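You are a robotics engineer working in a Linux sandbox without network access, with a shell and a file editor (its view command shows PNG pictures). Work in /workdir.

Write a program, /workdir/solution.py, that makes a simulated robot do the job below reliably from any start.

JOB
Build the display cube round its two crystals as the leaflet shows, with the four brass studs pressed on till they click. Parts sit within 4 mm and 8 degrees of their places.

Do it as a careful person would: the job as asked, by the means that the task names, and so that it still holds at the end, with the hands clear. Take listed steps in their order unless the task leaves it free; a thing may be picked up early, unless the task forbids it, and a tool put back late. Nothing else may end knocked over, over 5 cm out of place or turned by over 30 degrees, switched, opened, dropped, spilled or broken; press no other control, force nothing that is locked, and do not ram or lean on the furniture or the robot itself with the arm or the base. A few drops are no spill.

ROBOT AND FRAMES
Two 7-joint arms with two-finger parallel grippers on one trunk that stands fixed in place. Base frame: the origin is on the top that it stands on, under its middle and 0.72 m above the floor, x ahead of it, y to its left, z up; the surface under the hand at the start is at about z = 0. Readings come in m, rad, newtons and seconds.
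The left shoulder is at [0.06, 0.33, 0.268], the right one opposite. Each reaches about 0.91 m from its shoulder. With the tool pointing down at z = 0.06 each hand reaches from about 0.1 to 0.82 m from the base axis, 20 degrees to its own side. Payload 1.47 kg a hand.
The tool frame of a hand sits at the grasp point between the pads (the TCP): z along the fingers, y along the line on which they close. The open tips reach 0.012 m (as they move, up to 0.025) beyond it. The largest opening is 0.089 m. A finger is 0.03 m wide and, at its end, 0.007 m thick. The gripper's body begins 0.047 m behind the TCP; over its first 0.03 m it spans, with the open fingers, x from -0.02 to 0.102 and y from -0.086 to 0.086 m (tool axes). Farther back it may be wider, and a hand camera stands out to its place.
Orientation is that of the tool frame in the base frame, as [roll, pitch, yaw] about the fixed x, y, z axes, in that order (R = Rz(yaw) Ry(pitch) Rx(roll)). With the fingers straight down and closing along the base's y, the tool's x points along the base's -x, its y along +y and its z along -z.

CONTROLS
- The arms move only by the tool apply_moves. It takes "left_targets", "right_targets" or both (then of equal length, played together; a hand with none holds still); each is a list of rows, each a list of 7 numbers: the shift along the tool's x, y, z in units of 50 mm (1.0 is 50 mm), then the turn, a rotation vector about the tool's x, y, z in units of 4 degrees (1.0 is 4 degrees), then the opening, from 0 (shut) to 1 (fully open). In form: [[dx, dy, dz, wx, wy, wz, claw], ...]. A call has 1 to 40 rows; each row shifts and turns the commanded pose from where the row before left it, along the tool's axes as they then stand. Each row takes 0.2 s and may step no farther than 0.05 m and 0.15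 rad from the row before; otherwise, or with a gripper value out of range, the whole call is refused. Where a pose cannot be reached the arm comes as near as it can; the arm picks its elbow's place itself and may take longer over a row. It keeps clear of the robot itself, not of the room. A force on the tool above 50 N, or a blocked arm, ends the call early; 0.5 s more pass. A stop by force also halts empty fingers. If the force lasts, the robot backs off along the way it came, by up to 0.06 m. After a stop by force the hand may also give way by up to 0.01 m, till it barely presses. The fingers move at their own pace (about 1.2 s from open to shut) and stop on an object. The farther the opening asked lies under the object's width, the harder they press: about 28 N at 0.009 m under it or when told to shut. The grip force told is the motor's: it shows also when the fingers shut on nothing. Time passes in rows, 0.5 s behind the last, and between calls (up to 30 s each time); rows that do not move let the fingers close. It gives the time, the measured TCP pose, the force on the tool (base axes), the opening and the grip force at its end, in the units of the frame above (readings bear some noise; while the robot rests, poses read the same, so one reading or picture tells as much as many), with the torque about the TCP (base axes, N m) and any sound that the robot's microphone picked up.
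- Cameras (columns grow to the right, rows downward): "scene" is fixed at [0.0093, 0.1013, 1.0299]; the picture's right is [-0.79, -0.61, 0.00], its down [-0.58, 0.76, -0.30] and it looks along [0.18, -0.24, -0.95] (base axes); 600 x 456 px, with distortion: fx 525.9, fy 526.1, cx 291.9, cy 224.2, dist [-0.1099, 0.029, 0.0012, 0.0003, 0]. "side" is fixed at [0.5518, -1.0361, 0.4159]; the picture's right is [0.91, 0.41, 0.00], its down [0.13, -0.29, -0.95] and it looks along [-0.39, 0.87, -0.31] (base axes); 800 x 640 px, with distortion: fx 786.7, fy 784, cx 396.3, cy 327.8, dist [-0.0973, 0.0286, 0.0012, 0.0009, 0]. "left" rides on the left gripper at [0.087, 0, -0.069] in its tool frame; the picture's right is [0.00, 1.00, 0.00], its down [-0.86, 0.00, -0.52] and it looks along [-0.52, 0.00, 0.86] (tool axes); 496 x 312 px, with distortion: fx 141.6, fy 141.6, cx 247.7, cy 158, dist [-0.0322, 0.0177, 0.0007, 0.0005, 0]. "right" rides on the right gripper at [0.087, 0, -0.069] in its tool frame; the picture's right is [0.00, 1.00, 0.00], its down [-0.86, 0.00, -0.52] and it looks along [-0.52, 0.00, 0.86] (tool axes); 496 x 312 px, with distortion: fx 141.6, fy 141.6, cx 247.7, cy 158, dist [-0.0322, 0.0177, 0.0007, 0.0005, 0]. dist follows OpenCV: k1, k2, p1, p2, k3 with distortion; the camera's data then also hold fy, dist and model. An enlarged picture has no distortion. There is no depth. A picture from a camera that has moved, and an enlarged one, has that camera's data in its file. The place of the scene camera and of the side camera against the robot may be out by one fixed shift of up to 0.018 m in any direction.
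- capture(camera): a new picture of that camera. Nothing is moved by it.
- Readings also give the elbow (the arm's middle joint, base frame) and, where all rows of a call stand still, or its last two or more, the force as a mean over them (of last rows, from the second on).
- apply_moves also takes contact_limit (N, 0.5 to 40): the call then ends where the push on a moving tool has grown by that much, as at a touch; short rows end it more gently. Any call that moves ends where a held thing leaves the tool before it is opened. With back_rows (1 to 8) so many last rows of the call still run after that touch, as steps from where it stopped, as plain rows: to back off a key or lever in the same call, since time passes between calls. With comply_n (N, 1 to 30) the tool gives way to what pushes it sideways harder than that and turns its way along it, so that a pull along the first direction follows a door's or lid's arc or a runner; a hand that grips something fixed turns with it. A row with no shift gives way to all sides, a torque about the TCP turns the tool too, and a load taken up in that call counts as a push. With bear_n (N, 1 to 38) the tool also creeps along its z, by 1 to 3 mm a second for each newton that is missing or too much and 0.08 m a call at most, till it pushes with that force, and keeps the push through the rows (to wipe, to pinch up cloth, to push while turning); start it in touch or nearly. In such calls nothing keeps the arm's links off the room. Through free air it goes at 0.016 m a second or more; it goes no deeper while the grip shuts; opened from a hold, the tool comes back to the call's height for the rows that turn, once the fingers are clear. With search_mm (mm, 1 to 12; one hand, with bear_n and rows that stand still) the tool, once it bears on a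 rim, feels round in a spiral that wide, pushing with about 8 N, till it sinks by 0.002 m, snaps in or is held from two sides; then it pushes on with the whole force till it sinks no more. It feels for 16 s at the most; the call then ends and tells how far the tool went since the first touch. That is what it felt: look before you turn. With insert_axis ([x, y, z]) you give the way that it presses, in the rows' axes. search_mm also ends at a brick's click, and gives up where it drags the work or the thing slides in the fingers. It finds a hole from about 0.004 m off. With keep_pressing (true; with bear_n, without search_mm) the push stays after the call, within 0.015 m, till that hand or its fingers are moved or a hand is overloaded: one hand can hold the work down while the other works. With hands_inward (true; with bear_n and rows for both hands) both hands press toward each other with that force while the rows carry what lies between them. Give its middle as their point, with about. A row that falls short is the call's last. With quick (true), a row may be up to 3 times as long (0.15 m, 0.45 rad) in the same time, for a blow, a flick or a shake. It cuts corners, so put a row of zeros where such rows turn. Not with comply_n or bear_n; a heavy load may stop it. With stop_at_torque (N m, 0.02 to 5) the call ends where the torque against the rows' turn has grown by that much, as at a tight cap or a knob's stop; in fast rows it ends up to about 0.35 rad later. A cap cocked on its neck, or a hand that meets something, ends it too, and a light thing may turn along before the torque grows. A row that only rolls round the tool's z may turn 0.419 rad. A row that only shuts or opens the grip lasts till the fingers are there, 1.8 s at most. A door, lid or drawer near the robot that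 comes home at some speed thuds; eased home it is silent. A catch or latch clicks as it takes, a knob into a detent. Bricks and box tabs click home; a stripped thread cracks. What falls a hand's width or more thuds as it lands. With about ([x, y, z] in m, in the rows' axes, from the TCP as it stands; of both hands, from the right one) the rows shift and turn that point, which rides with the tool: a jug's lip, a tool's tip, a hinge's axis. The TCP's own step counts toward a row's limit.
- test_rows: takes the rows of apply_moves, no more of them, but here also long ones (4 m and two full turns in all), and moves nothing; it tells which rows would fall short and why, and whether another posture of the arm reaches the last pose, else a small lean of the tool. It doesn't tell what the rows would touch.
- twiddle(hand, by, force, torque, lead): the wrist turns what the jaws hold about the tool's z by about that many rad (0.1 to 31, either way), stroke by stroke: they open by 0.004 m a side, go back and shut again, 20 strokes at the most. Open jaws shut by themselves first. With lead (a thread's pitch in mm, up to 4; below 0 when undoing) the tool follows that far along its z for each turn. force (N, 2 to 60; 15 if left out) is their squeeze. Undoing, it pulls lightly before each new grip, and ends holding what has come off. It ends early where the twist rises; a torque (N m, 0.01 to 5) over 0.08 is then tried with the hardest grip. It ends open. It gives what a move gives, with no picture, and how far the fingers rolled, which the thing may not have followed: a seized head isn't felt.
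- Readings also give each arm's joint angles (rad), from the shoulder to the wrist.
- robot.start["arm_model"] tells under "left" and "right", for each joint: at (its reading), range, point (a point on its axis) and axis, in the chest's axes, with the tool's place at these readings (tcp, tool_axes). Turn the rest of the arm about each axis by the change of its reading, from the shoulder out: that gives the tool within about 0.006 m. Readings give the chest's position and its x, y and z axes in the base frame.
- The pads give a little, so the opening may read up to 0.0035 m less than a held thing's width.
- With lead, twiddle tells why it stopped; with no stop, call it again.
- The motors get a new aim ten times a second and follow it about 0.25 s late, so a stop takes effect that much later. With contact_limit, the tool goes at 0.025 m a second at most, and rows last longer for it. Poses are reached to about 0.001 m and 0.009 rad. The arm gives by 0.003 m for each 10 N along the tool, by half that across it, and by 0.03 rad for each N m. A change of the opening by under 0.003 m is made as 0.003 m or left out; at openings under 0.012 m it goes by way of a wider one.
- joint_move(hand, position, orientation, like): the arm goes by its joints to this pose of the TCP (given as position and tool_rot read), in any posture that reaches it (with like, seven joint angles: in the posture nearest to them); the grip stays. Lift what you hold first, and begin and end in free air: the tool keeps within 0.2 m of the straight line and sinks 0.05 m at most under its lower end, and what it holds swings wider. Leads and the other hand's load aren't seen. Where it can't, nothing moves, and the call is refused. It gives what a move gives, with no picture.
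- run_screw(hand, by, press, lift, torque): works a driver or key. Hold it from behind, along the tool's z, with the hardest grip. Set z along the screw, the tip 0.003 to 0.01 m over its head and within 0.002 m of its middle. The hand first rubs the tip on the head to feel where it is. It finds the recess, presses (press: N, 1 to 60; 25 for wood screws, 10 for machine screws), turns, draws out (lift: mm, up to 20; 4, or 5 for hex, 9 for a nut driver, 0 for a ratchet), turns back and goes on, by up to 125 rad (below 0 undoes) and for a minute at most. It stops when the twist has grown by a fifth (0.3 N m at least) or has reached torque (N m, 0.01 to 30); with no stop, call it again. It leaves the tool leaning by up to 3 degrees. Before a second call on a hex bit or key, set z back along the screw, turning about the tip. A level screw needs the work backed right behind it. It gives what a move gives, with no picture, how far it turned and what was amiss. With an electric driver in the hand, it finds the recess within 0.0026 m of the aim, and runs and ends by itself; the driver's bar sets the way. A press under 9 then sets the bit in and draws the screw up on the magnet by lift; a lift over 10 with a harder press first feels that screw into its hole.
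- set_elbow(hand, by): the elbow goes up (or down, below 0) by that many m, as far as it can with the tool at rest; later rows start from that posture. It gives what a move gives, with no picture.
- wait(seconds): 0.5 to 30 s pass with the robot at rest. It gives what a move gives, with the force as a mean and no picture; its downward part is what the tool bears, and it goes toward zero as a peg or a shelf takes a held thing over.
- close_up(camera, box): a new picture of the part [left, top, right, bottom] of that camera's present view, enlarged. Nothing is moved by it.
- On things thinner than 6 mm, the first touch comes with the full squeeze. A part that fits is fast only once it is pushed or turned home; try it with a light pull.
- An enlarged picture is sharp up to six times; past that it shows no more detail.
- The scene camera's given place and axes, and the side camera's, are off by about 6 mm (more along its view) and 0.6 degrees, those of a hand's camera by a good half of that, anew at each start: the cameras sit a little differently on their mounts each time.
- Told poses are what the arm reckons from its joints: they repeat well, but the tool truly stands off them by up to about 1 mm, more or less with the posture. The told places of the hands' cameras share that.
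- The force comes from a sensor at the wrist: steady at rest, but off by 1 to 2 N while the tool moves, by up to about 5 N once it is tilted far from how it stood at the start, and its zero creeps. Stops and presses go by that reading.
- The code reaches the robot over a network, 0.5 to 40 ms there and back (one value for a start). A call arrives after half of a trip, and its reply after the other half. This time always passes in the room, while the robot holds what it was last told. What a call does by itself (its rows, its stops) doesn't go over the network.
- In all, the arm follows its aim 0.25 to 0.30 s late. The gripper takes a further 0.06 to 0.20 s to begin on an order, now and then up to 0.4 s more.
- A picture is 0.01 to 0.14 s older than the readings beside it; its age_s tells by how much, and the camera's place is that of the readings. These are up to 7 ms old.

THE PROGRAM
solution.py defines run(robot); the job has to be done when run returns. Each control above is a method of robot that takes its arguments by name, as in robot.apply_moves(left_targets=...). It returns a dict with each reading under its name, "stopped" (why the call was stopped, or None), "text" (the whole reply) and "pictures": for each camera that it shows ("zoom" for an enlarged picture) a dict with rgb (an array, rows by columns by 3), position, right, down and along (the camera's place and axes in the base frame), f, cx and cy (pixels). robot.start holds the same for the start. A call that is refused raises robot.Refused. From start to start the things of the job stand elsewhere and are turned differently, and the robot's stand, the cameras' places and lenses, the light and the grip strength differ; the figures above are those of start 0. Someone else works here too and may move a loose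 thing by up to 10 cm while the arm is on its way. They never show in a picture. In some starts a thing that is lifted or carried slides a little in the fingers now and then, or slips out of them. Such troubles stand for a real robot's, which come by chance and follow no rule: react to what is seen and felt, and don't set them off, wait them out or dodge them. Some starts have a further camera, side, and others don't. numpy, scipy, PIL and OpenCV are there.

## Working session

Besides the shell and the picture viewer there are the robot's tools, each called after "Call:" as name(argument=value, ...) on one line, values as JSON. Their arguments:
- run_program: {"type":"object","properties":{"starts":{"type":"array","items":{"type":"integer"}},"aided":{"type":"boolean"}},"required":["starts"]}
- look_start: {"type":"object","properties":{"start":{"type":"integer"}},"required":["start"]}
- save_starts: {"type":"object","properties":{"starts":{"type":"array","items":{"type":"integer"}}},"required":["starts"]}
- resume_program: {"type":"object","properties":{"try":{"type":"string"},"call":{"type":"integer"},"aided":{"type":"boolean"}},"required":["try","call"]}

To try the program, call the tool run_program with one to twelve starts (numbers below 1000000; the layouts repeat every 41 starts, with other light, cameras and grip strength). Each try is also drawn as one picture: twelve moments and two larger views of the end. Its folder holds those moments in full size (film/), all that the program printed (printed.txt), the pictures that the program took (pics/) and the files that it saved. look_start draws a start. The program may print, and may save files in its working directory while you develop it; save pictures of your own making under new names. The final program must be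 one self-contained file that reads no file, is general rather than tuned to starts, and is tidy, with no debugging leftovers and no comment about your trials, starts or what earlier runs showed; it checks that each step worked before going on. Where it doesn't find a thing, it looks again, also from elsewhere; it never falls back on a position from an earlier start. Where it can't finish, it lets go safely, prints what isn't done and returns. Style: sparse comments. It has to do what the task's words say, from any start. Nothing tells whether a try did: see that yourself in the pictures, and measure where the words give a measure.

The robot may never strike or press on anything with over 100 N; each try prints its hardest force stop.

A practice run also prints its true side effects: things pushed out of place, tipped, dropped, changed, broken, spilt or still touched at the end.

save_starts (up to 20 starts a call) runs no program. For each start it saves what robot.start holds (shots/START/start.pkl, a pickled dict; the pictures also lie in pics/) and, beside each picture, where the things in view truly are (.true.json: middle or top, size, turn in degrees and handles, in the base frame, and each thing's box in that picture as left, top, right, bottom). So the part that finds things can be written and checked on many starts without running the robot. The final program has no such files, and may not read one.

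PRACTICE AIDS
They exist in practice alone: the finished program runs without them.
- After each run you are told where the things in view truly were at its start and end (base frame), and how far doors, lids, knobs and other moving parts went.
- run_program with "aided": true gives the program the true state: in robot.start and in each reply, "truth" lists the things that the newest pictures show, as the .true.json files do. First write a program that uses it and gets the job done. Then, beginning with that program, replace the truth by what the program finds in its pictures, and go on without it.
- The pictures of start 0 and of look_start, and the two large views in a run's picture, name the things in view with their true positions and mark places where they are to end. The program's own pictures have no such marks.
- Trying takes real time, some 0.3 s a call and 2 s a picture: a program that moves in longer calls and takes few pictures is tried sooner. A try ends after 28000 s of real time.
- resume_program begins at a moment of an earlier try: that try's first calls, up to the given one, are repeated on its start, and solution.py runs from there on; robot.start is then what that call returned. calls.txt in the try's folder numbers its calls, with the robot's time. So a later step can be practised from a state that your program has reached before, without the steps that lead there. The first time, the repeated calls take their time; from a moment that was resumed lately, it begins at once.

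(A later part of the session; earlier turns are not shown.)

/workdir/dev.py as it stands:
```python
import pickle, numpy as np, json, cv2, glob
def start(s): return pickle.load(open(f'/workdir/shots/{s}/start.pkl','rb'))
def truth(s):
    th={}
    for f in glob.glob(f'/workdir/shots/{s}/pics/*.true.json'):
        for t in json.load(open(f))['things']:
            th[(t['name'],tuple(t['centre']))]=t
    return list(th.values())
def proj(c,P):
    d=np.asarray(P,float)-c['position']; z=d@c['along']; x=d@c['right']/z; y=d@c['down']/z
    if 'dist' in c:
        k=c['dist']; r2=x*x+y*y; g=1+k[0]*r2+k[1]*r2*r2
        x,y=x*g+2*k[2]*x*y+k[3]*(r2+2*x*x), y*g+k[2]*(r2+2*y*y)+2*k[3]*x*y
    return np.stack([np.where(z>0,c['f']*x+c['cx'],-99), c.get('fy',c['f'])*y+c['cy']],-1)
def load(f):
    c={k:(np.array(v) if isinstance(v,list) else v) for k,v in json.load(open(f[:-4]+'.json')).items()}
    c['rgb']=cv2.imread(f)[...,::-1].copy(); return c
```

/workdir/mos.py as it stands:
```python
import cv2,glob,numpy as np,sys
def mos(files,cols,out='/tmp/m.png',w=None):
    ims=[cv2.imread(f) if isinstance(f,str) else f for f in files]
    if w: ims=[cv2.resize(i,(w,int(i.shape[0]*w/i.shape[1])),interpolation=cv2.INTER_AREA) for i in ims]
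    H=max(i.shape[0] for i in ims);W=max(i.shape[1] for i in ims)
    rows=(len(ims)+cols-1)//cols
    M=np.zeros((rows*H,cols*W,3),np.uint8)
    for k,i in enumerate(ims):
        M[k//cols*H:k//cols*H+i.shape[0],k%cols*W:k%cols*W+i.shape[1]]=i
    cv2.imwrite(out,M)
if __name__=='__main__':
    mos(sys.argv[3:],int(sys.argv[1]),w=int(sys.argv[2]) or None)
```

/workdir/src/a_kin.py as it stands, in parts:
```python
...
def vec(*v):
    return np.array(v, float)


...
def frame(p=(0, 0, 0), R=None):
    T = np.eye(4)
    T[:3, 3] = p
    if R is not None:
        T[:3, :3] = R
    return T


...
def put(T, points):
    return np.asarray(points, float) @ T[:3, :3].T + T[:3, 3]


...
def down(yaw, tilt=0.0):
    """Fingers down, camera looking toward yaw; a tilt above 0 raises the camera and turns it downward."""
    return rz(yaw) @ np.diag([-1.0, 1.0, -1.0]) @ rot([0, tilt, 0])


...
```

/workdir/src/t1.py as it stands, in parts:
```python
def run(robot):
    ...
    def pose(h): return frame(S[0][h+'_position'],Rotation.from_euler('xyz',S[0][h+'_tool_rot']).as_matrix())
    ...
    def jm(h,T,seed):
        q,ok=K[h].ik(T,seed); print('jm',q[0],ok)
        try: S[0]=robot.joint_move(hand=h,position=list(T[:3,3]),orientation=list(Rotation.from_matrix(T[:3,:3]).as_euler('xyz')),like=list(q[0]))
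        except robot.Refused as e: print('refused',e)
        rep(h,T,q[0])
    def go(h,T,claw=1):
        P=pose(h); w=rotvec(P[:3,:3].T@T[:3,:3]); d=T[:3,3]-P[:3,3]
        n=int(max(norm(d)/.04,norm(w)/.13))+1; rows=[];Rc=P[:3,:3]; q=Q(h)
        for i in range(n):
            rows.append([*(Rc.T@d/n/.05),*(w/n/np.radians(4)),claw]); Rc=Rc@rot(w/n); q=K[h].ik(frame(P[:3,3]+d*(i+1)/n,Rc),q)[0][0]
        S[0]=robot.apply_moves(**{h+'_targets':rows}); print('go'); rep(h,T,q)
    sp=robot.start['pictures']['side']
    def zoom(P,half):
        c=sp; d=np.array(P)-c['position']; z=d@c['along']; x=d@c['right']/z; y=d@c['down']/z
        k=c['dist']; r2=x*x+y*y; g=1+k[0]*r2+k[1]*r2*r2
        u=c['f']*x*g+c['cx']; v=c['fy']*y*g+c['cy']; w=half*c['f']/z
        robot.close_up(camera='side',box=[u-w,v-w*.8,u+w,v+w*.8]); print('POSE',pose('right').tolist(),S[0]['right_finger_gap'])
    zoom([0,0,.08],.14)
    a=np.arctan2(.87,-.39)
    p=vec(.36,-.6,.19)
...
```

Call:
run_program(starts=[0])

```text
start 0: the program ran to its end; ended at 37 s after 22 calls; force stops 0; side effects: none; picture: runs/006_start0/film.png
truly, at the start (base frame, m): cube plinth middle [0.277, -0.088, 0.02], turned -176.0 degrees; tall crystal middle [0.207, -0.242, 0.035], turned -75.0 degrees; squat crystal middle [0.434, 0.014, 0.022], turned 76.0 degrees; mirror pane middle [0.33, 0.161, 0.066], turned -83.0 degrees; side pane middle [0.176, 0.183, 0.065], turned -83.0 degrees; side pane middle [0.186, 0.104, 0.065], turned -83.0 degrees; chrome clip middle [0.073, -0.163, 0.015], turned 109.0 degrees; chrome clip middle [0.148, -0.245, 0.015], turned -45.0 degrees; chrome clip middle [0.249, -0.514, 0.015], turned 155.0 degrees; chrome clip middle [0.207, -0.306, 0.015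], turned -58.0 degrees; top pane middle [0.384, -0.351, 0.014], turned 89.0 degrees; brass stud middle [0.279, -0.436, 0.008], turned 59.0 degrees; brass stud middle [0.355, -0.199, 0.008], turned -135.0 degrees; brass stud middle [0.155, -0.317, 0.008], turned -16.0 degrees; brass stud middle [0.164, -0.358, 0.008], turned -150.0 degrees; display cube leaflet middle [0.587, -0.097, 0.133], turned -89.0 degrees
truly, at the end (base frame, m): cube plinth middle [0.277, -0.088, 0.02], turned -176.0 degrees; tall crystal middle [0.207, -0.242, 0.035], turned -75.0 degrees; squat crystal middle [0.434, 0.014, 0.022], turned 76.0 degrees; mirror pane middle [0.33, 0.161, 0.066], turned -83.0 degrees; side pane middle [0.176, 0.183, 0.065], turned -83.0 degrees; side pane middle [0.186, 0.104, 0.065], turned -83.0 degrees; chrome clip middle [0.073, -0.163, 0.015], turned 109.0 degrees; chrome clip middle [0.148, -0.245, 0.015], turned -45.0 degrees; chrome clip middle [0.249, -0.514, 0.015], turned 155.0 degrees; chrome clip middle [0.207, -0.306, 0.015], turned -58.0 degrees; top pane middle [0.384, -0.351, 0.014], turned 89.0 degrees; brass stud middle [0.279, -0.436, 0.008], turned 59.0 degrees; brass stud middle [0.355, -0.199, 0.008], turned -135.0 degrees; brass stud middle [0.155, -0.317, 0.008], turned -16.0 degrees; brass stud middle [0.164, -0.358, 0.008], turned -150.0 degrees; display cube leaflet middle [0.587, -0.097, 0.133], turned -89.0 degrees
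, -0.3170631864573249, -0.6001], [-0.07293518110673813, -0.3378521393654589, -0.9383690059262986, 0.1908], [0.0, 0.0, 0.0, 1.0]] 0.0096
jm [ 0.6521 -0.6022 -0.6589  2.2492 -0.3595  1.4016 -2.9943] [ True]
 t 15.1 err [-0.3  0.3  0.7] [-0.0016 -0.002   0.0016] dq [ 0.0199 -0.0118 -0.0111 -0.0012 -0.0145  0.0064  0.0113] fk [ 0.0858 -0.6957  0.2555] None 0.0096
jm [ 0.8009 -0.6753 -0.751   2.2407 -0.4445  1.4441 -2.9102] [ True]
 t 16.8 err [-0.1  0.3 -0.5] [ 0.0006 -0.002   0.0016] dq [-0.0229  0.0103  0.013   0.0033  0.0115 -0.0091 -0.0148] fk [ 0.089  -0.6017  0.2992] None 0.0096
jm [ 2.1932 -1.8666 -0.449   2.0638 -1.2218  2.684  -2.9943] [ True]
 t 22.0 err [0.2 0.2 0. ] [-0.0008  0.0024 -0.0014] dq [-4.1022  0.5486  1.323   0.0912  2.1518 -0.722   3.9913] fk [0.1018 0.0986 0.0334] None 0.0096
go
 t 23.1 err [-0.5  0.1 -0.3] [-0.0009 -0.0013 -0.0004] dq [ 0.0008 -0.0021 -0.001   0.0023  0.0009  0.0007 -0.0014] fk [ 0.0668 -0.0765  0.2046] None 0.0775
go
 t 23.9 err [ 0.4 -0.3 -0.3] [-0.0025 -0.0003 -0.0004] dq [ 0.0002 -0.0007  0.0018  0.0003  0.0019 -0.0022  0.0018] fk [ 0.0803  0.0811 -0.2109] None 0.0888
go
 t 24.6 err [0.  0.6 0.8] [-0.0009 -0.0013 -0.0004] dq [ 0.0029 -0.0014 -0.0044  0.0003 -0.0008  0.0004  0.0016] fk [0.1305 0.0386 0.611 ] None 0.0888
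go
 t 26.8 err [-0.7 -1.1  0. ] [ 0.0007 -0.0045  0.0046] dq [ 0.4567  0.6415 -0.0033  0.0852 -0.3085 -0.4975  0.4667] fk [-0.0569  0.1914 -0.0762] None 0.0888
go
 t 28.0 err [-0.7  0.6  0.1] [0.0044 0.0069 0.0011] dq [-0.0031  0.0027 -0.002  -0.0023 -0.0012  0.0066 -0.0046] fk [-0.1033  0.0477  0.0123] None 0.0888
jm [-0.9088 -1.1166  0.8525  2.4873  0.4457  1.6227  1.6994] [ True]
 t 29.2 err [ 0.3 -0.2  0. ] [ 0.0056 -0.0043  0.0018] dq [ 0.0258  0.0226 -0.0125  0.0047 -0.0127 -0.0157  0.0176] fk [ 0.2641  0.5034 -0.0311] None 0.0888
jm [-0.8885 -1.0919  0.8353  2.4773  0.4217  1.6212  1.7198] [ True]
 t 30.0 err [ 0.5 -0.2 -0.2] [ 0.005  -0.0014  0.0011] dq [ 0.0245  0.0239 -0.0113  0.0027 -0.0147 -0.0142  0.0182] fk [0.1507 0.2167 0.1949] None 0.0888
jm [ 0.3132 -1.0492 -0.3355  2.7521 -0.0361  1.2534 -1.0152] [ True]
 t 33.9 err [ 0.2  0.4 -0.4] [-0.0047  0.0017 -0.0017] dq [-0.0092  0.0052  0.0105 -0.0001  0.0061 -0.0004 -0.0028] fk [-0.184  -0.2551 -0.0238] None 0.0888
jm [ 0.7463 -0.1065 -0.0033  1.866  -0.0004  1.3821 -2.3985] [ True]
 t 36.9 err [-0.1  0.2 -0.5] [-0.0016  0.002  -0.0016] dq [-0.0553  0.0005  0.0503  0.002   0.0074 -0.0001 -0.0065] fk [ 0.0473  0.3281 -0.6287] None 0.0888
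```

```bash
cd /workdir; d=$(ls -d runs/*|tail -1); grep -v POSE $d/printed.txt | cut -c1-220; python3 mos.py 3 600 $d/pics/*zoom.png
```

```text
jm [-0.6709 -0.3694 -0.0117  2.631  -0.2914  0.5844 -2.4549] [ True]
 t 5.8 err [-0.1  0.5 -0.4] [-0.0003 -0.0018 -0.0037] dq [ 0.0299 -0.0006 -0.0303  0.001  -0.0206  0.0016  0.0199] fk [-0.2016 -0.294  -0.0386] None 0.0888
time: 5.8
left_position: [0.39, 0.027, 0.3288]
left_tool_rot: [3.141, 0.002, 3.136]
left_force: [-0.1, 0.2, -0.1]
left_ft_torque: [-0.02, -0.02, 0.0]
left_finger_gap: 0.0888
left_gripper_force: 0.0
left_joint angles: [-0.595, 0.941, 2.002, 1.799, -0.848, 1.766, -1.724]
left_elbow: [0.2721, 0.416, 0.458]
right_position: [0.3599, -0.5995, 0.1896]
right_tool_rot: [3.14, 0.351, 1.988]
right_force: [0.2, -0.1, -0.3]
right_ft_torque: [0.0, 0.04, -0.01]
right_finger_gap: 0.0888
right_gripper_force: 0.0
right_joint angles: [-0.641, -0.37, -0.042, 2.632, -0.312, 0.586, -2.435]
right_elbow: [0.0129, -0.2982, 0.5601]
chest position: [-0.0001, -0.0, 0.2681]
chest axes: [[1.0, 0.0, 0.0], [0.0, 1.0, 0.0], [0.0, 0.0, 1.0]]
go
 t 6.5 err [ 0.4 -0.5  0.7] [-0.0003 -0.0018  0.0053] dq [ 0.0026 -0.0006 -0.0037 -0.0019  0.0022 -0.0017 -0.0067] fk [ 0.432  -0.1429  0.5856] None 0.0888
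go
 t 7.9 err [ 0.  -0.1 -0.7] [ 0.003   0.0007 -0.002 ] dq [ 0.002   0.0014 -0.0031  0.0001  0.0006  0.0002 -0.    ] fk [-0.337   0.0462  0.0205] None 0.0355
go
 t 9.2 err [-0.2  0.2  0.2] [ 0.003   0.0007 -0.002 ] dq [ 0.0002 -0.0006 -0.0013 -0.0018  0.0037  0.0041 -0.0028] fk [-0.2072 -0.4022  0.2666] None 0.0096
go
 t 13.1 err [-1.4 -0.1  0.8] [ 0.0269 -0.0682 -0.2116] dq [-0.0219 -0.1733  0.0923  0.0278 -0.1671  0.0523 -0.0667] fk [ 0.1735 -0.438   0.2492] None 0.0096
jm [ 0.6521 -0.6022 -0.6589  2.2492 -0.3595  1.4016 -2.9943] [ True]
 t 15.1 err [-0.3  0.3  0.7] [-0.0016 -0.002   0.0016] dq [ 0.0199 -0.0118 -0.0111 -0.0012 -0.0145  0.0064  0.0113] fk [ 0.0858 -0.6957  0.2555] None 0.0096
jm [ 0.8009 -0.6753 -0.751   2.2407 -0.4445  1.4441 -2.9102] [ True]
 t 16.8 err [-0.1  0.3 -0.5] [ 0.0006 -0.002   0.0016] dq [-0.0229  0.0103  0.013   0.0033  0.0115 -0.0091 -0.0148] fk [ 0.089  -0.6017  0.2992] None 0.0096
jm [ 2.1932 -1.8666 -0.449   2.0638 -1.2218  2.684  -2.9943] [ True]
 t 22.0 err [0.2 0.2 0. ] [-0.0008  0.0024 -0.0014] dq [-4.1022  0.5486  1.323   0.0912  2.1518 -0.722   3.9913] fk [0.1018 0.0986 0.0334] None 0.0096
go
 t 23.1 err [-0.5  0.1 -0.3] [-0.0009 -0.0013 -0.0004] dq [ 0.0008 -0.0021 -0.001   0.0023  0.0009  0.0007 -0.0014] fk [ 0.0668 -0.0765  0.2046] None 0.0775
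go
 t 23.9 err [ 0.4 -0.3 -0.3] [-0.0025 -0.0003 -0.0004] dq [ 0.0002 -0.0007  0.0018  0.0003  0.0019 -0.0022  0.0018] fk [ 0.0803  0.0811 -0.2109] None 0.0888
go
 t 24.6 err [0.  0.6 0.8] [-0.0009 -0.0013 -0.0004] dq [ 0.0029 -0.0014 -0.0044  0.0003 -0.0008  0.0004  0.0016] fk [0.1305 0.0386 0.611 ] None 0.0888
go
 t 26.8 err [-0.7 -1.1  0. ] [ 0.0007 -0.0045  0.0046] dq [ 0.4567  0.6415 -0.0033  0.0852 -0.3085 -0.4975  0.4667] fk [-0.0569  0.1914 -0.0762] None 0.0888
go
 t 28.0 err [-0.7  0.6  0.1] [0.0044 0.0069 0.0011] dq [-0.0031  0.0027 -0.002  -0.0023 -0.0012  0.0066 -0.0046] fk [-0.1033  0.0477  0.0123] None 0.0888
jm [-0.9088 -1.1166  0.8525  2.4873  0.4457  1.6227  1.6994] [ True]
 t 29.2 err [ 0.3 -0.2  0. ] [ 0.0056 -0.0043  0.0018] dq [ 0.0258  0.0226 -0.0125  0.0047 -0.0127 -0.0157  0.0176] fk [ 0.2641  0.5034 -0.0311] None 0.0888
jm [-0.8885 -1.0919  0.8353  2.4773  0.4217  1.6212  1.7198] [ True]
 t 30.0 err [ 0.5 -0.2 -0.2] [ 0.005  -0.0014  0.0011] dq [ 0.0245  0.0239 -0.0113  0.0027 -0.0147 -0.0142  0.0182] fk [0.1507 0.2167 0.1949] None 0.0888
jm [ 0.3132 -1.0492 -0.3355  2.7521 -0.0361  1.2534 -1.0152] [ True]
 t 33.9 err [ 0.2  0.4 -0.4] [-0.0047  0.0017 -0.0017] dq [-0.0092  0.0052  0.0105 -0.0001  0.0061 -0.0004 -0.0028] fk [-0.184  -0.2551 -0.0238] None 0.0888
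jm [ 0.7463 -0.1065 -0.0033  1.866  -0.0004  1.3821 -2.3985] [ True]
 t 36.9 err [-0.1  0.2 -0.5] [-0.0016  0.002  -0.0016] dq [-0.0553  0.0005  0.0503  0.002   0.0074 -0.0001 -0.0065] fk [ 0.0473  0.3281 -0.6287] None 0.0888
```

View /tmp/m.png

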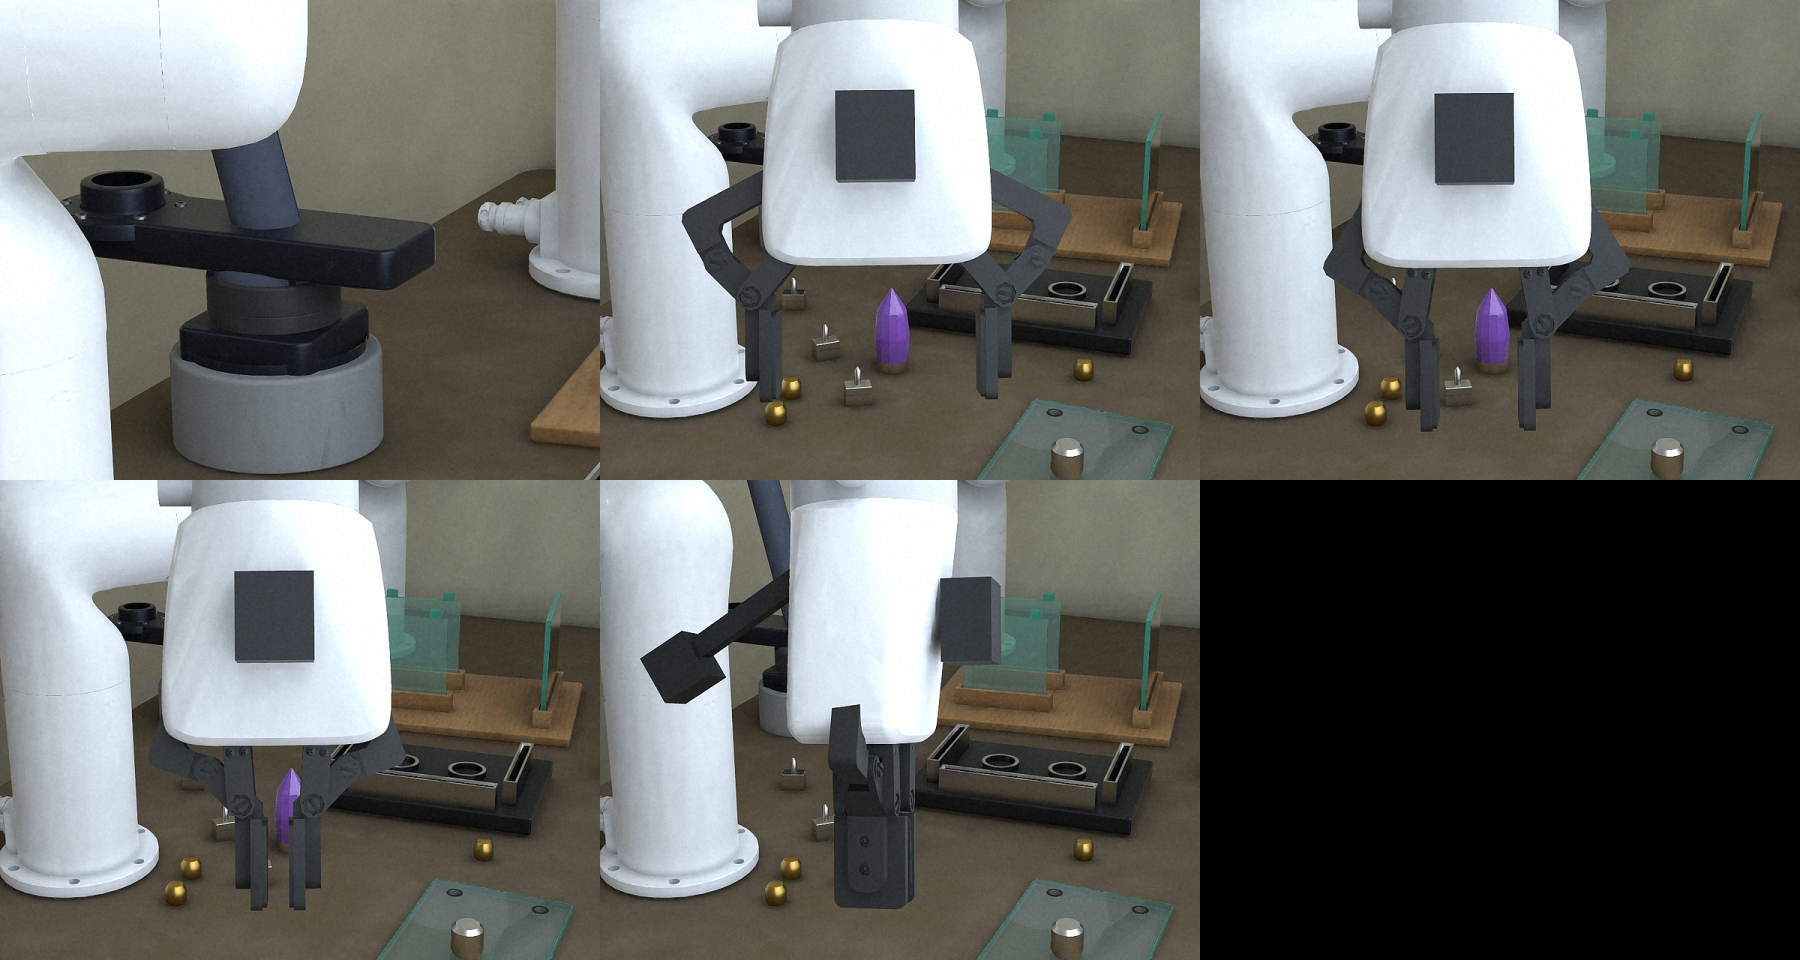

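```bash
cd /workdir; python3 - <<'E'
s=open('src/t1.py').read()
head=s[:s.index("    sp=robot.start")]
open('src/thead.py','w').write(head+'''
    def zoomh(h,P,half):
        T=pose(h); pos=put(T,[.087,0,-.069]); A=T[:3,:3]@vec([0,1,0],[-.856,0,-.517],[-.517,0,.856]).T
        x,y,z=(np.array(P)-pos)@A; u=141.6*x/z+247.7; v=141.6*y/z+158; w=half*141.6/z
        return robot.close_up(camera=h,box=[u-w,v-w*312/496,u+w,v+w*312/496])['pictures']['zoom']
''')
E
cat > src/t2.py <<'E'
    h='right'
    C=vec(.277,-.088,.04)
    jm(h,frame([.3,-.4,.3],down(0,.2)),[0,0,0,2,0,1.3,2.6])
    def view(yaw,d=.2,C=C):
        R=down(yaw,.54); return frame(C+[0,0,d]-R@vec(.087,0,-.069),R)
    jm(h,view(1.0,.3),[.8,0,0,2,0,1.3,2.6])
    go(h,view(1.0))
    def z(tag):
        p=zoomh(h,C,.06); print('Z',tag,pose(h)[:3,3],S[0][h+'_tool_rot'],p['position'],p['along'],p['right'],S[0][h+'_joint angles'])
    z('a'); z('a')
    for k,d in enumerate([[0,0,0],[0,0,0],[.3,0,0],[.3,0,0],[.3,0,0],[-.3,0,0],[-.3,0,0],[0,.3,0],[0,.3,0],[0,.3,0],[0,-1,0],[0,-1,0],[0,0,0]]):
        S[0]=robot.apply_moves(right_targets=[[d[0]/50,d[1]/50,d[2]/50,0,0,0,1]]); z(d)
    S[0]=robot.wait(seconds=2); z('w')
    for yaw in (1.64,.07,1.64+1.57):
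        go(h,view(yaw)); zoomh(h,C,.17)
        if yaw==1.64:
            for dx in(-.06,0,.06):
                for dy in(-.035,.035): zoomh(h,C+[dx,dy,0],.06)
E
cat src/a_kin.py src/thead.py src/t2.py > solution.py
```

```text
(no output)
```

Call:
run_program(starts=[0])

```text
start 0: the program ran to its end; ended at 19 s after 45 calls; force stops 0; side effects: none; picture: runs/007_start0/film.png
truly, at the start (base frame, m): cube plinth middle [0.277, -0.088, 0.02], turned -176.0 degrees; tall crystal middle [0.207, -0.242, 0.035], turned -75.0 degrees; squat crystal middle [0.434, 0.014, 0.022], turned 76.0 degrees; mirror pane middle [0.33, 0.161, 0.066], turned -83.0 degrees; side pane middle [0.176, 0.183, 0.065], turned -83.0 degrees; side pane middle [0.186, 0.104, 0.065], turned -83.0 degrees; chrome clip middle [0.073, -0.163, 0.015], turned 109.0 degrees; chrome clip middle [0.148, -0.245, 0.015], turned -45.0 degrees; chrome clip middle [0.249, -0.514, 0.015], turned 155.0 degrees; chrome clip middle [0.207, -0.306, 0.015], turned -58.0 degrees; top pane middle [0.384, -0.351, 0.014], turned 89.0 degrees; brass stud middle [0.279, -0.436, 0.008], turned 59.0 degrees; brass stud middle [0.355, -0.199, 0.008], turned -135.0 degrees; brass stud middle [0.155, -0.317, 0.008], turned -16.0 degrees; brass stud middle [0.164, -0.358, 0.008], turned -150.0 degrees; display cube leaflet middle [0.587, -0.097, 0.133], turned -89.0 degrees
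truly, at the end (base frame, m): cube plinth middle [0.277, -0.088, 0.02], turned -176.0 degrees; tall crystal middle [0.207, -0.242, 0.035], turned -75.0 degrees; squat crystal middle [0.434, 0.014, 0.022], turned 76.0 degrees; mirror pane middle [0.33, 0.161, 0.066], turned -83.0 degrees; side pane middle [0.176, 0.183, 0.065], turned -83.0 degrees; side pane middle [0.186, 0.104, 0.065], turned -83.0 degrees; chrome clip middle [0.073, -0.163, 0.015], turned 109.0 degrees; chrome clip middle [0.148, -0.245, 0.015], turned -45.0 degrees; chrome clip middle [0.249, -0.514, 0.015], turned 155.0 degrees; chrome clip middle [0.207, -0.306, 0.015], turned -58.0 degrees; top pane middle [0.384, -0.351, 0.014], turned 89.0 degrees; brass stud middle [0.279, -0.436, 0.008], turned 59.0 degrees; brass stud middle [0.355, -0.199, 0.008], turned -135.0 degrees; brass stud middle [0.155, -0.317, 0.008], turned -16.0 degrees; brass stud middle [0.164, -0.358, 0.008], turned -150.0 degrees; display cube leaflet middle [0.587, -0.097, 0.133], turned -89.0 degrees
 -0.0353] [0.154, -0.227, 0.466, 2.342, 0.03, 1.426, 3.044]
Z [0.3, 0, 0] [ 0.2977 -0.1653  0.1901] [-3.101, -0.428, -2.475] [ 0.2561 -0.1938  0.2898] [ 0.1126  0.0463 -0.9926] [-0.6308  0.7751 -0.0355] [0.155, -0.232, 0.464, 2.347, 0.03, 1.426, 3.042]
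Z [-0.3, 0, 0] [ 0.2985 -0.1648  0.19  ] [-3.101, -0.428, -2.475] [ 0.257  -0.193   0.2899] [ 0.1123  0.0461 -0.9927] [-0.6309  0.775  -0.0354] [0.154, -0.227, 0.466, 2.344, 0.03, 1.426, 3.044]
Z [-0.3, 0, 0] [ 0.2985 -0.1648  0.1901] [-3.101, -0.428, -2.475] [ 0.257  -0.193   0.2899] [ 0.1125  0.0463 -0.9926] [-0.631   0.7749 -0.0354] [0.154, -0.227, 0.466, 2.344, 0.03, 1.426, 3.044]
Z [0, 0.3, 0] [ 0.2985 -0.1648  0.1901] [-3.101, -0.428, -2.475] [ 0.257  -0.193   0.2899] [ 0.1125  0.0463 -0.9926] [-0.631   0.775  -0.0354] [0.154, -0.227, 0.466, 2.344, 0.03, 1.426, 3.044]
Z [0, 0.3, 0] [ 0.298  -0.164   0.1897] [-3.101, -0.428, -2.475] [ 0.2562 -0.1922  0.2897] [ 0.1123  0.046  -0.9926] [-0.6309  0.775  -0.0355] [0.155, -0.229, 0.468, 2.344, 0.03, 1.426, 3.046]
Z [0, 0.3, 0] [ 0.2981 -0.164   0.1898] [-3.101, -0.428, -2.475] [ 0.2563 -0.1923  0.2897] [ 0.1123  0.0461 -0.9926] [-0.6308  0.7751 -0.0354] [0.155, -0.229, 0.468, 2.344, 0.03, 1.426, 3.046]
Z [0, -1, 0] [ 0.2988 -0.1651  0.1902] [-3.101, -0.428, -2.475] [ 0.2569 -0.193   0.2897] [ 0.1125  0.046  -0.9926] [-0.6308  0.7751 -0.0356] [0.154, -0.227, 0.466, 2.344, 0.03, 1.426, 3.044]
Z [0, -1, 0] [ 0.2992 -0.1659  0.1898] [-3.101, -0.428, -2.475] [ 0.2576 -0.194   0.2895] [ 0.1125  0.0462 -0.9926] [-0.6306  0.7753 -0.0354] [0.152, -0.227, 0.464, 2.344, 0.028, 1.426, 3.042]
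Z [0, 0, 0] [ 0.2992 -0.1658  0.1898] [-3.101, -0.428, -2.475] [ 0.2575 -0.1939  0.2895] [ 0.1126  0.0461 -0.9926] [-0.6308  0.7751 -0.0355] [0.154, -0.227, 0.464, 2.344, 0.028, 1.426, 3.042]
Z w [ 0.2992 -0.1658  0.1898] [-3.101, -0.428, -2.475] [ 0.2575 -0.1939  0.2895] [ 0.1126  0.0461 -0.9926] [-0.6308  0.7751 -0.0355] [0.154, -0.227, 0.464, 2.344, 0.028, 1.426, 3.042]
go
 t 17.6 err [  24.9068 -116.8516   53.7117] [ 0.0912 -0.0813 -0.9534] dq [-0.1588 -0.3767 -0.3387  0.1545  0.3949  0.0701  0.2318] fk [-0.3629  0.2533 -0.0262] None 0.0888
go
 t 18.5 err [-16.8494 -79.1379  52.8117] [ 0.0063 -0.1193  0.6048] dq [ 1.3835  0.6349 -1.1099  0.2305 -0.8233 -0.3357  0.0587] fk [ 0.4417  0.1747 -0.0605] None 0.0888
go
 t 19.3 err [ 61.2537 -73.7243  52.9117] [ 0.1567  0.0097 -2.5302] dq [-0.6862  0.4674  0.0727 -0.6649  0.4661  0.8444  1.5973] fk [ 0.4417  0.1747 -0.1605] None 0.0888
```

```bash
cd /workdir; d=$(ls -d runs/*|tail -1); echo $d; cat > /tmp/a.py <<'E'
import sys; sys.path.insert(0,'/workdir')
from dev import *
from mos import mos
np.set_printoptions(precision=2,suppress=True,linewidth=150)
F=sorted(glob.glob(sys.argv[1]+'/pics/*zoom.png'))
def ortho(c,s=.0002,n=(300,300)):
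    u,v=np.meshgrid((np.arange(n[0])-n[0]/2)*s,(np.arange(n[1])-n[1]/2)*s)
    uv=proj(c,np.stack([.277+u,-.088-v,0*u+.024],-1)).astype(np.float32)
    return cv2.remap(c['rgb'],uv[...,0],uv[...,1],cv2.INTER_CUBIC)
c0=load(F[0]); o0=ortho(c0).mean(2).astype(np.float32)
for f in F[:16]:
    c=load(f); o=ortho(c).mean(2).astype(np.float32)
    W=np.eye(2,3,dtype=np.float32); cv2.findTransformECC(o0,o,W,cv2.MOTION_TRANSLATION)
    print('told',(c['position']-c0['position'])*1e3,(c['along']-c0['along'])*1e3,'apparent shift mm',W[:,2]*.2,c['age_s'])
mos(F[16:],3)
E
python3 /tmp/a.py $d; grep ^Z $d/printed.txt | cut -c1-75
```

```text
runs/007_start0
told [0. 0. 0.] [0. 0. 0.] apparent shift mm [ 0. -0.] 0.02
told [0.  0.  0.1] [0.2 0.2 0.1] apparent shift mm [ 0.08 -0.12] 0.05
told [ 0.  -0.5  0.1] [0.9 1.  0.2] apparent shift mm [-0.1 -0. ] 0.028
told [ 0.1 -0.5  0.1] [0.8 1.  0.2] apparent shift mm [-0.05  0.1 ] 0.04
told [ 0.1 -0.5  0.1] [0.8 1.  0.2] apparent shift mm [-0.03  0.06] 0.019
told [ 0.  -0.5  0.1] [0.8 1.  0.2] apparent shift mm [-0.13  0.06] 0.04
told [-0.8 -1.2  0.1] [1.2 1.2 0.2] apparent shift mm [ 0.04 -0.04] 0.029
told [ 0.1 -0.4  0.2] [0.9 1.  0.1] apparent shift mm [ 0.12 -0.29] 0.041
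told [ 0.1 -0.4  0.2] [1.1 1.2 0.2] apparent shift mm [ 0.14 -0.32] 0.019
told [ 0.1 -0.4  0.2] [1.1 1.2 0.2] apparent shift mm [ 0.14 -0.32] 0.041
told [-0.7  0.4  0. ] [0.9 0.9 0.2] apparent shift mm [-0.01 -0.13] 0.019
told [-0.6  0.3  0. ] [0.9 1.  0.2] apparent shift mm [-0.05 -0.05] 0.031
told [ 0.  -0.4  0. ] [1.1 0.9 0.2] apparent shift mm [-0.01 -0.14] 0.02
told [ 0.7 -1.4 -0.2] [1.1 1.1 0.2] apparent shift mm [ 0.11 -0.09] 0.031
told [ 0.6 -1.3 -0.2] [1.2 1.  0.2] apparent shift mm [ 0.06 -0.13] 0.043
told [ 0.6 -1.3 -0.2] [1.2 1.  0.2] apparent shift mm [ 0.04 -0.12] 0.035
Z a [ 0.2985 -0.1643  0.1901] [-3.101, -0.429, -2.473] [ 0.2569 -0.1926  0.
Z a [ 0.2985 -0.1643  0.1901] [-3.101, -0.429, -2.473] [ 0.2569 -0.1926  0.
Z [0, 0, 0] [ 0.2986 -0.1648  0.1903] [-3.101, -0.428, -2.475] [ 0.2569 -0.
Z [0, 0, 0] [ 0.2987 -0.1648  0.1903] [-3.101, -0.428, -2.475] [ 0.257  -0.
Z [0.3, 0, 0] [ 0.2986 -0.1648  0.1903] [-3.101, -0.428, -2.475] [ 0.257  -
Z [0.3, 0, 0] [ 0.2986 -0.1648  0.1903] [-3.101, -0.428, -2.475] [ 0.2569 -
Z [0.3, 0, 0] [ 0.2977 -0.1653  0.1901] [-3.101, -0.428, -2.475] [ 0.2561 -
Z [-0.3, 0, 0] [ 0.2985 -0.1648  0.19  ] [-3.101, -0.428, -2.475] [ 0.257  
Z [-0.3, 0, 0] [ 0.2985 -0.1648  0.1901] [-3.101, -0.428, -2.475] [ 0.257  
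Z [0, 0.3, 0] [ 0.2985 -0.1648  0.1901] [-3.101, -0.428, -2.475] [ 0.257  -
Z [0, 0.3, 0] [ 0.298  -0.164   0.1897] [-3.101, -0.428, -2.475] [ 0.2562 -
Z [0, 0.3, 0] [ 0.2981 -0.164   0.1898] [-3.101, -0.428, -2.475] [ 0.2563 -
Z [0, -1, 0] [ 0.2988 -0.1651  0.1902] [-3.101, -0.428, -2.475] [ 0.2569 -0
Z [0, -1, 0] [ 0.2992 -0.1659  0.1898] [-3.101, -0.428, -2.475] [ 0.2576 -0
Z [0, 0, 0] [ 0.2992 -0.1658  0.1898] [-3.101, -0.428, -2.475] [ 0.2575 -0.
Z w [ 0.2992 -0.1658  0.1898] [-3.101, -0.428, -2.475] [ 0.2575 -0.1939  0.
```

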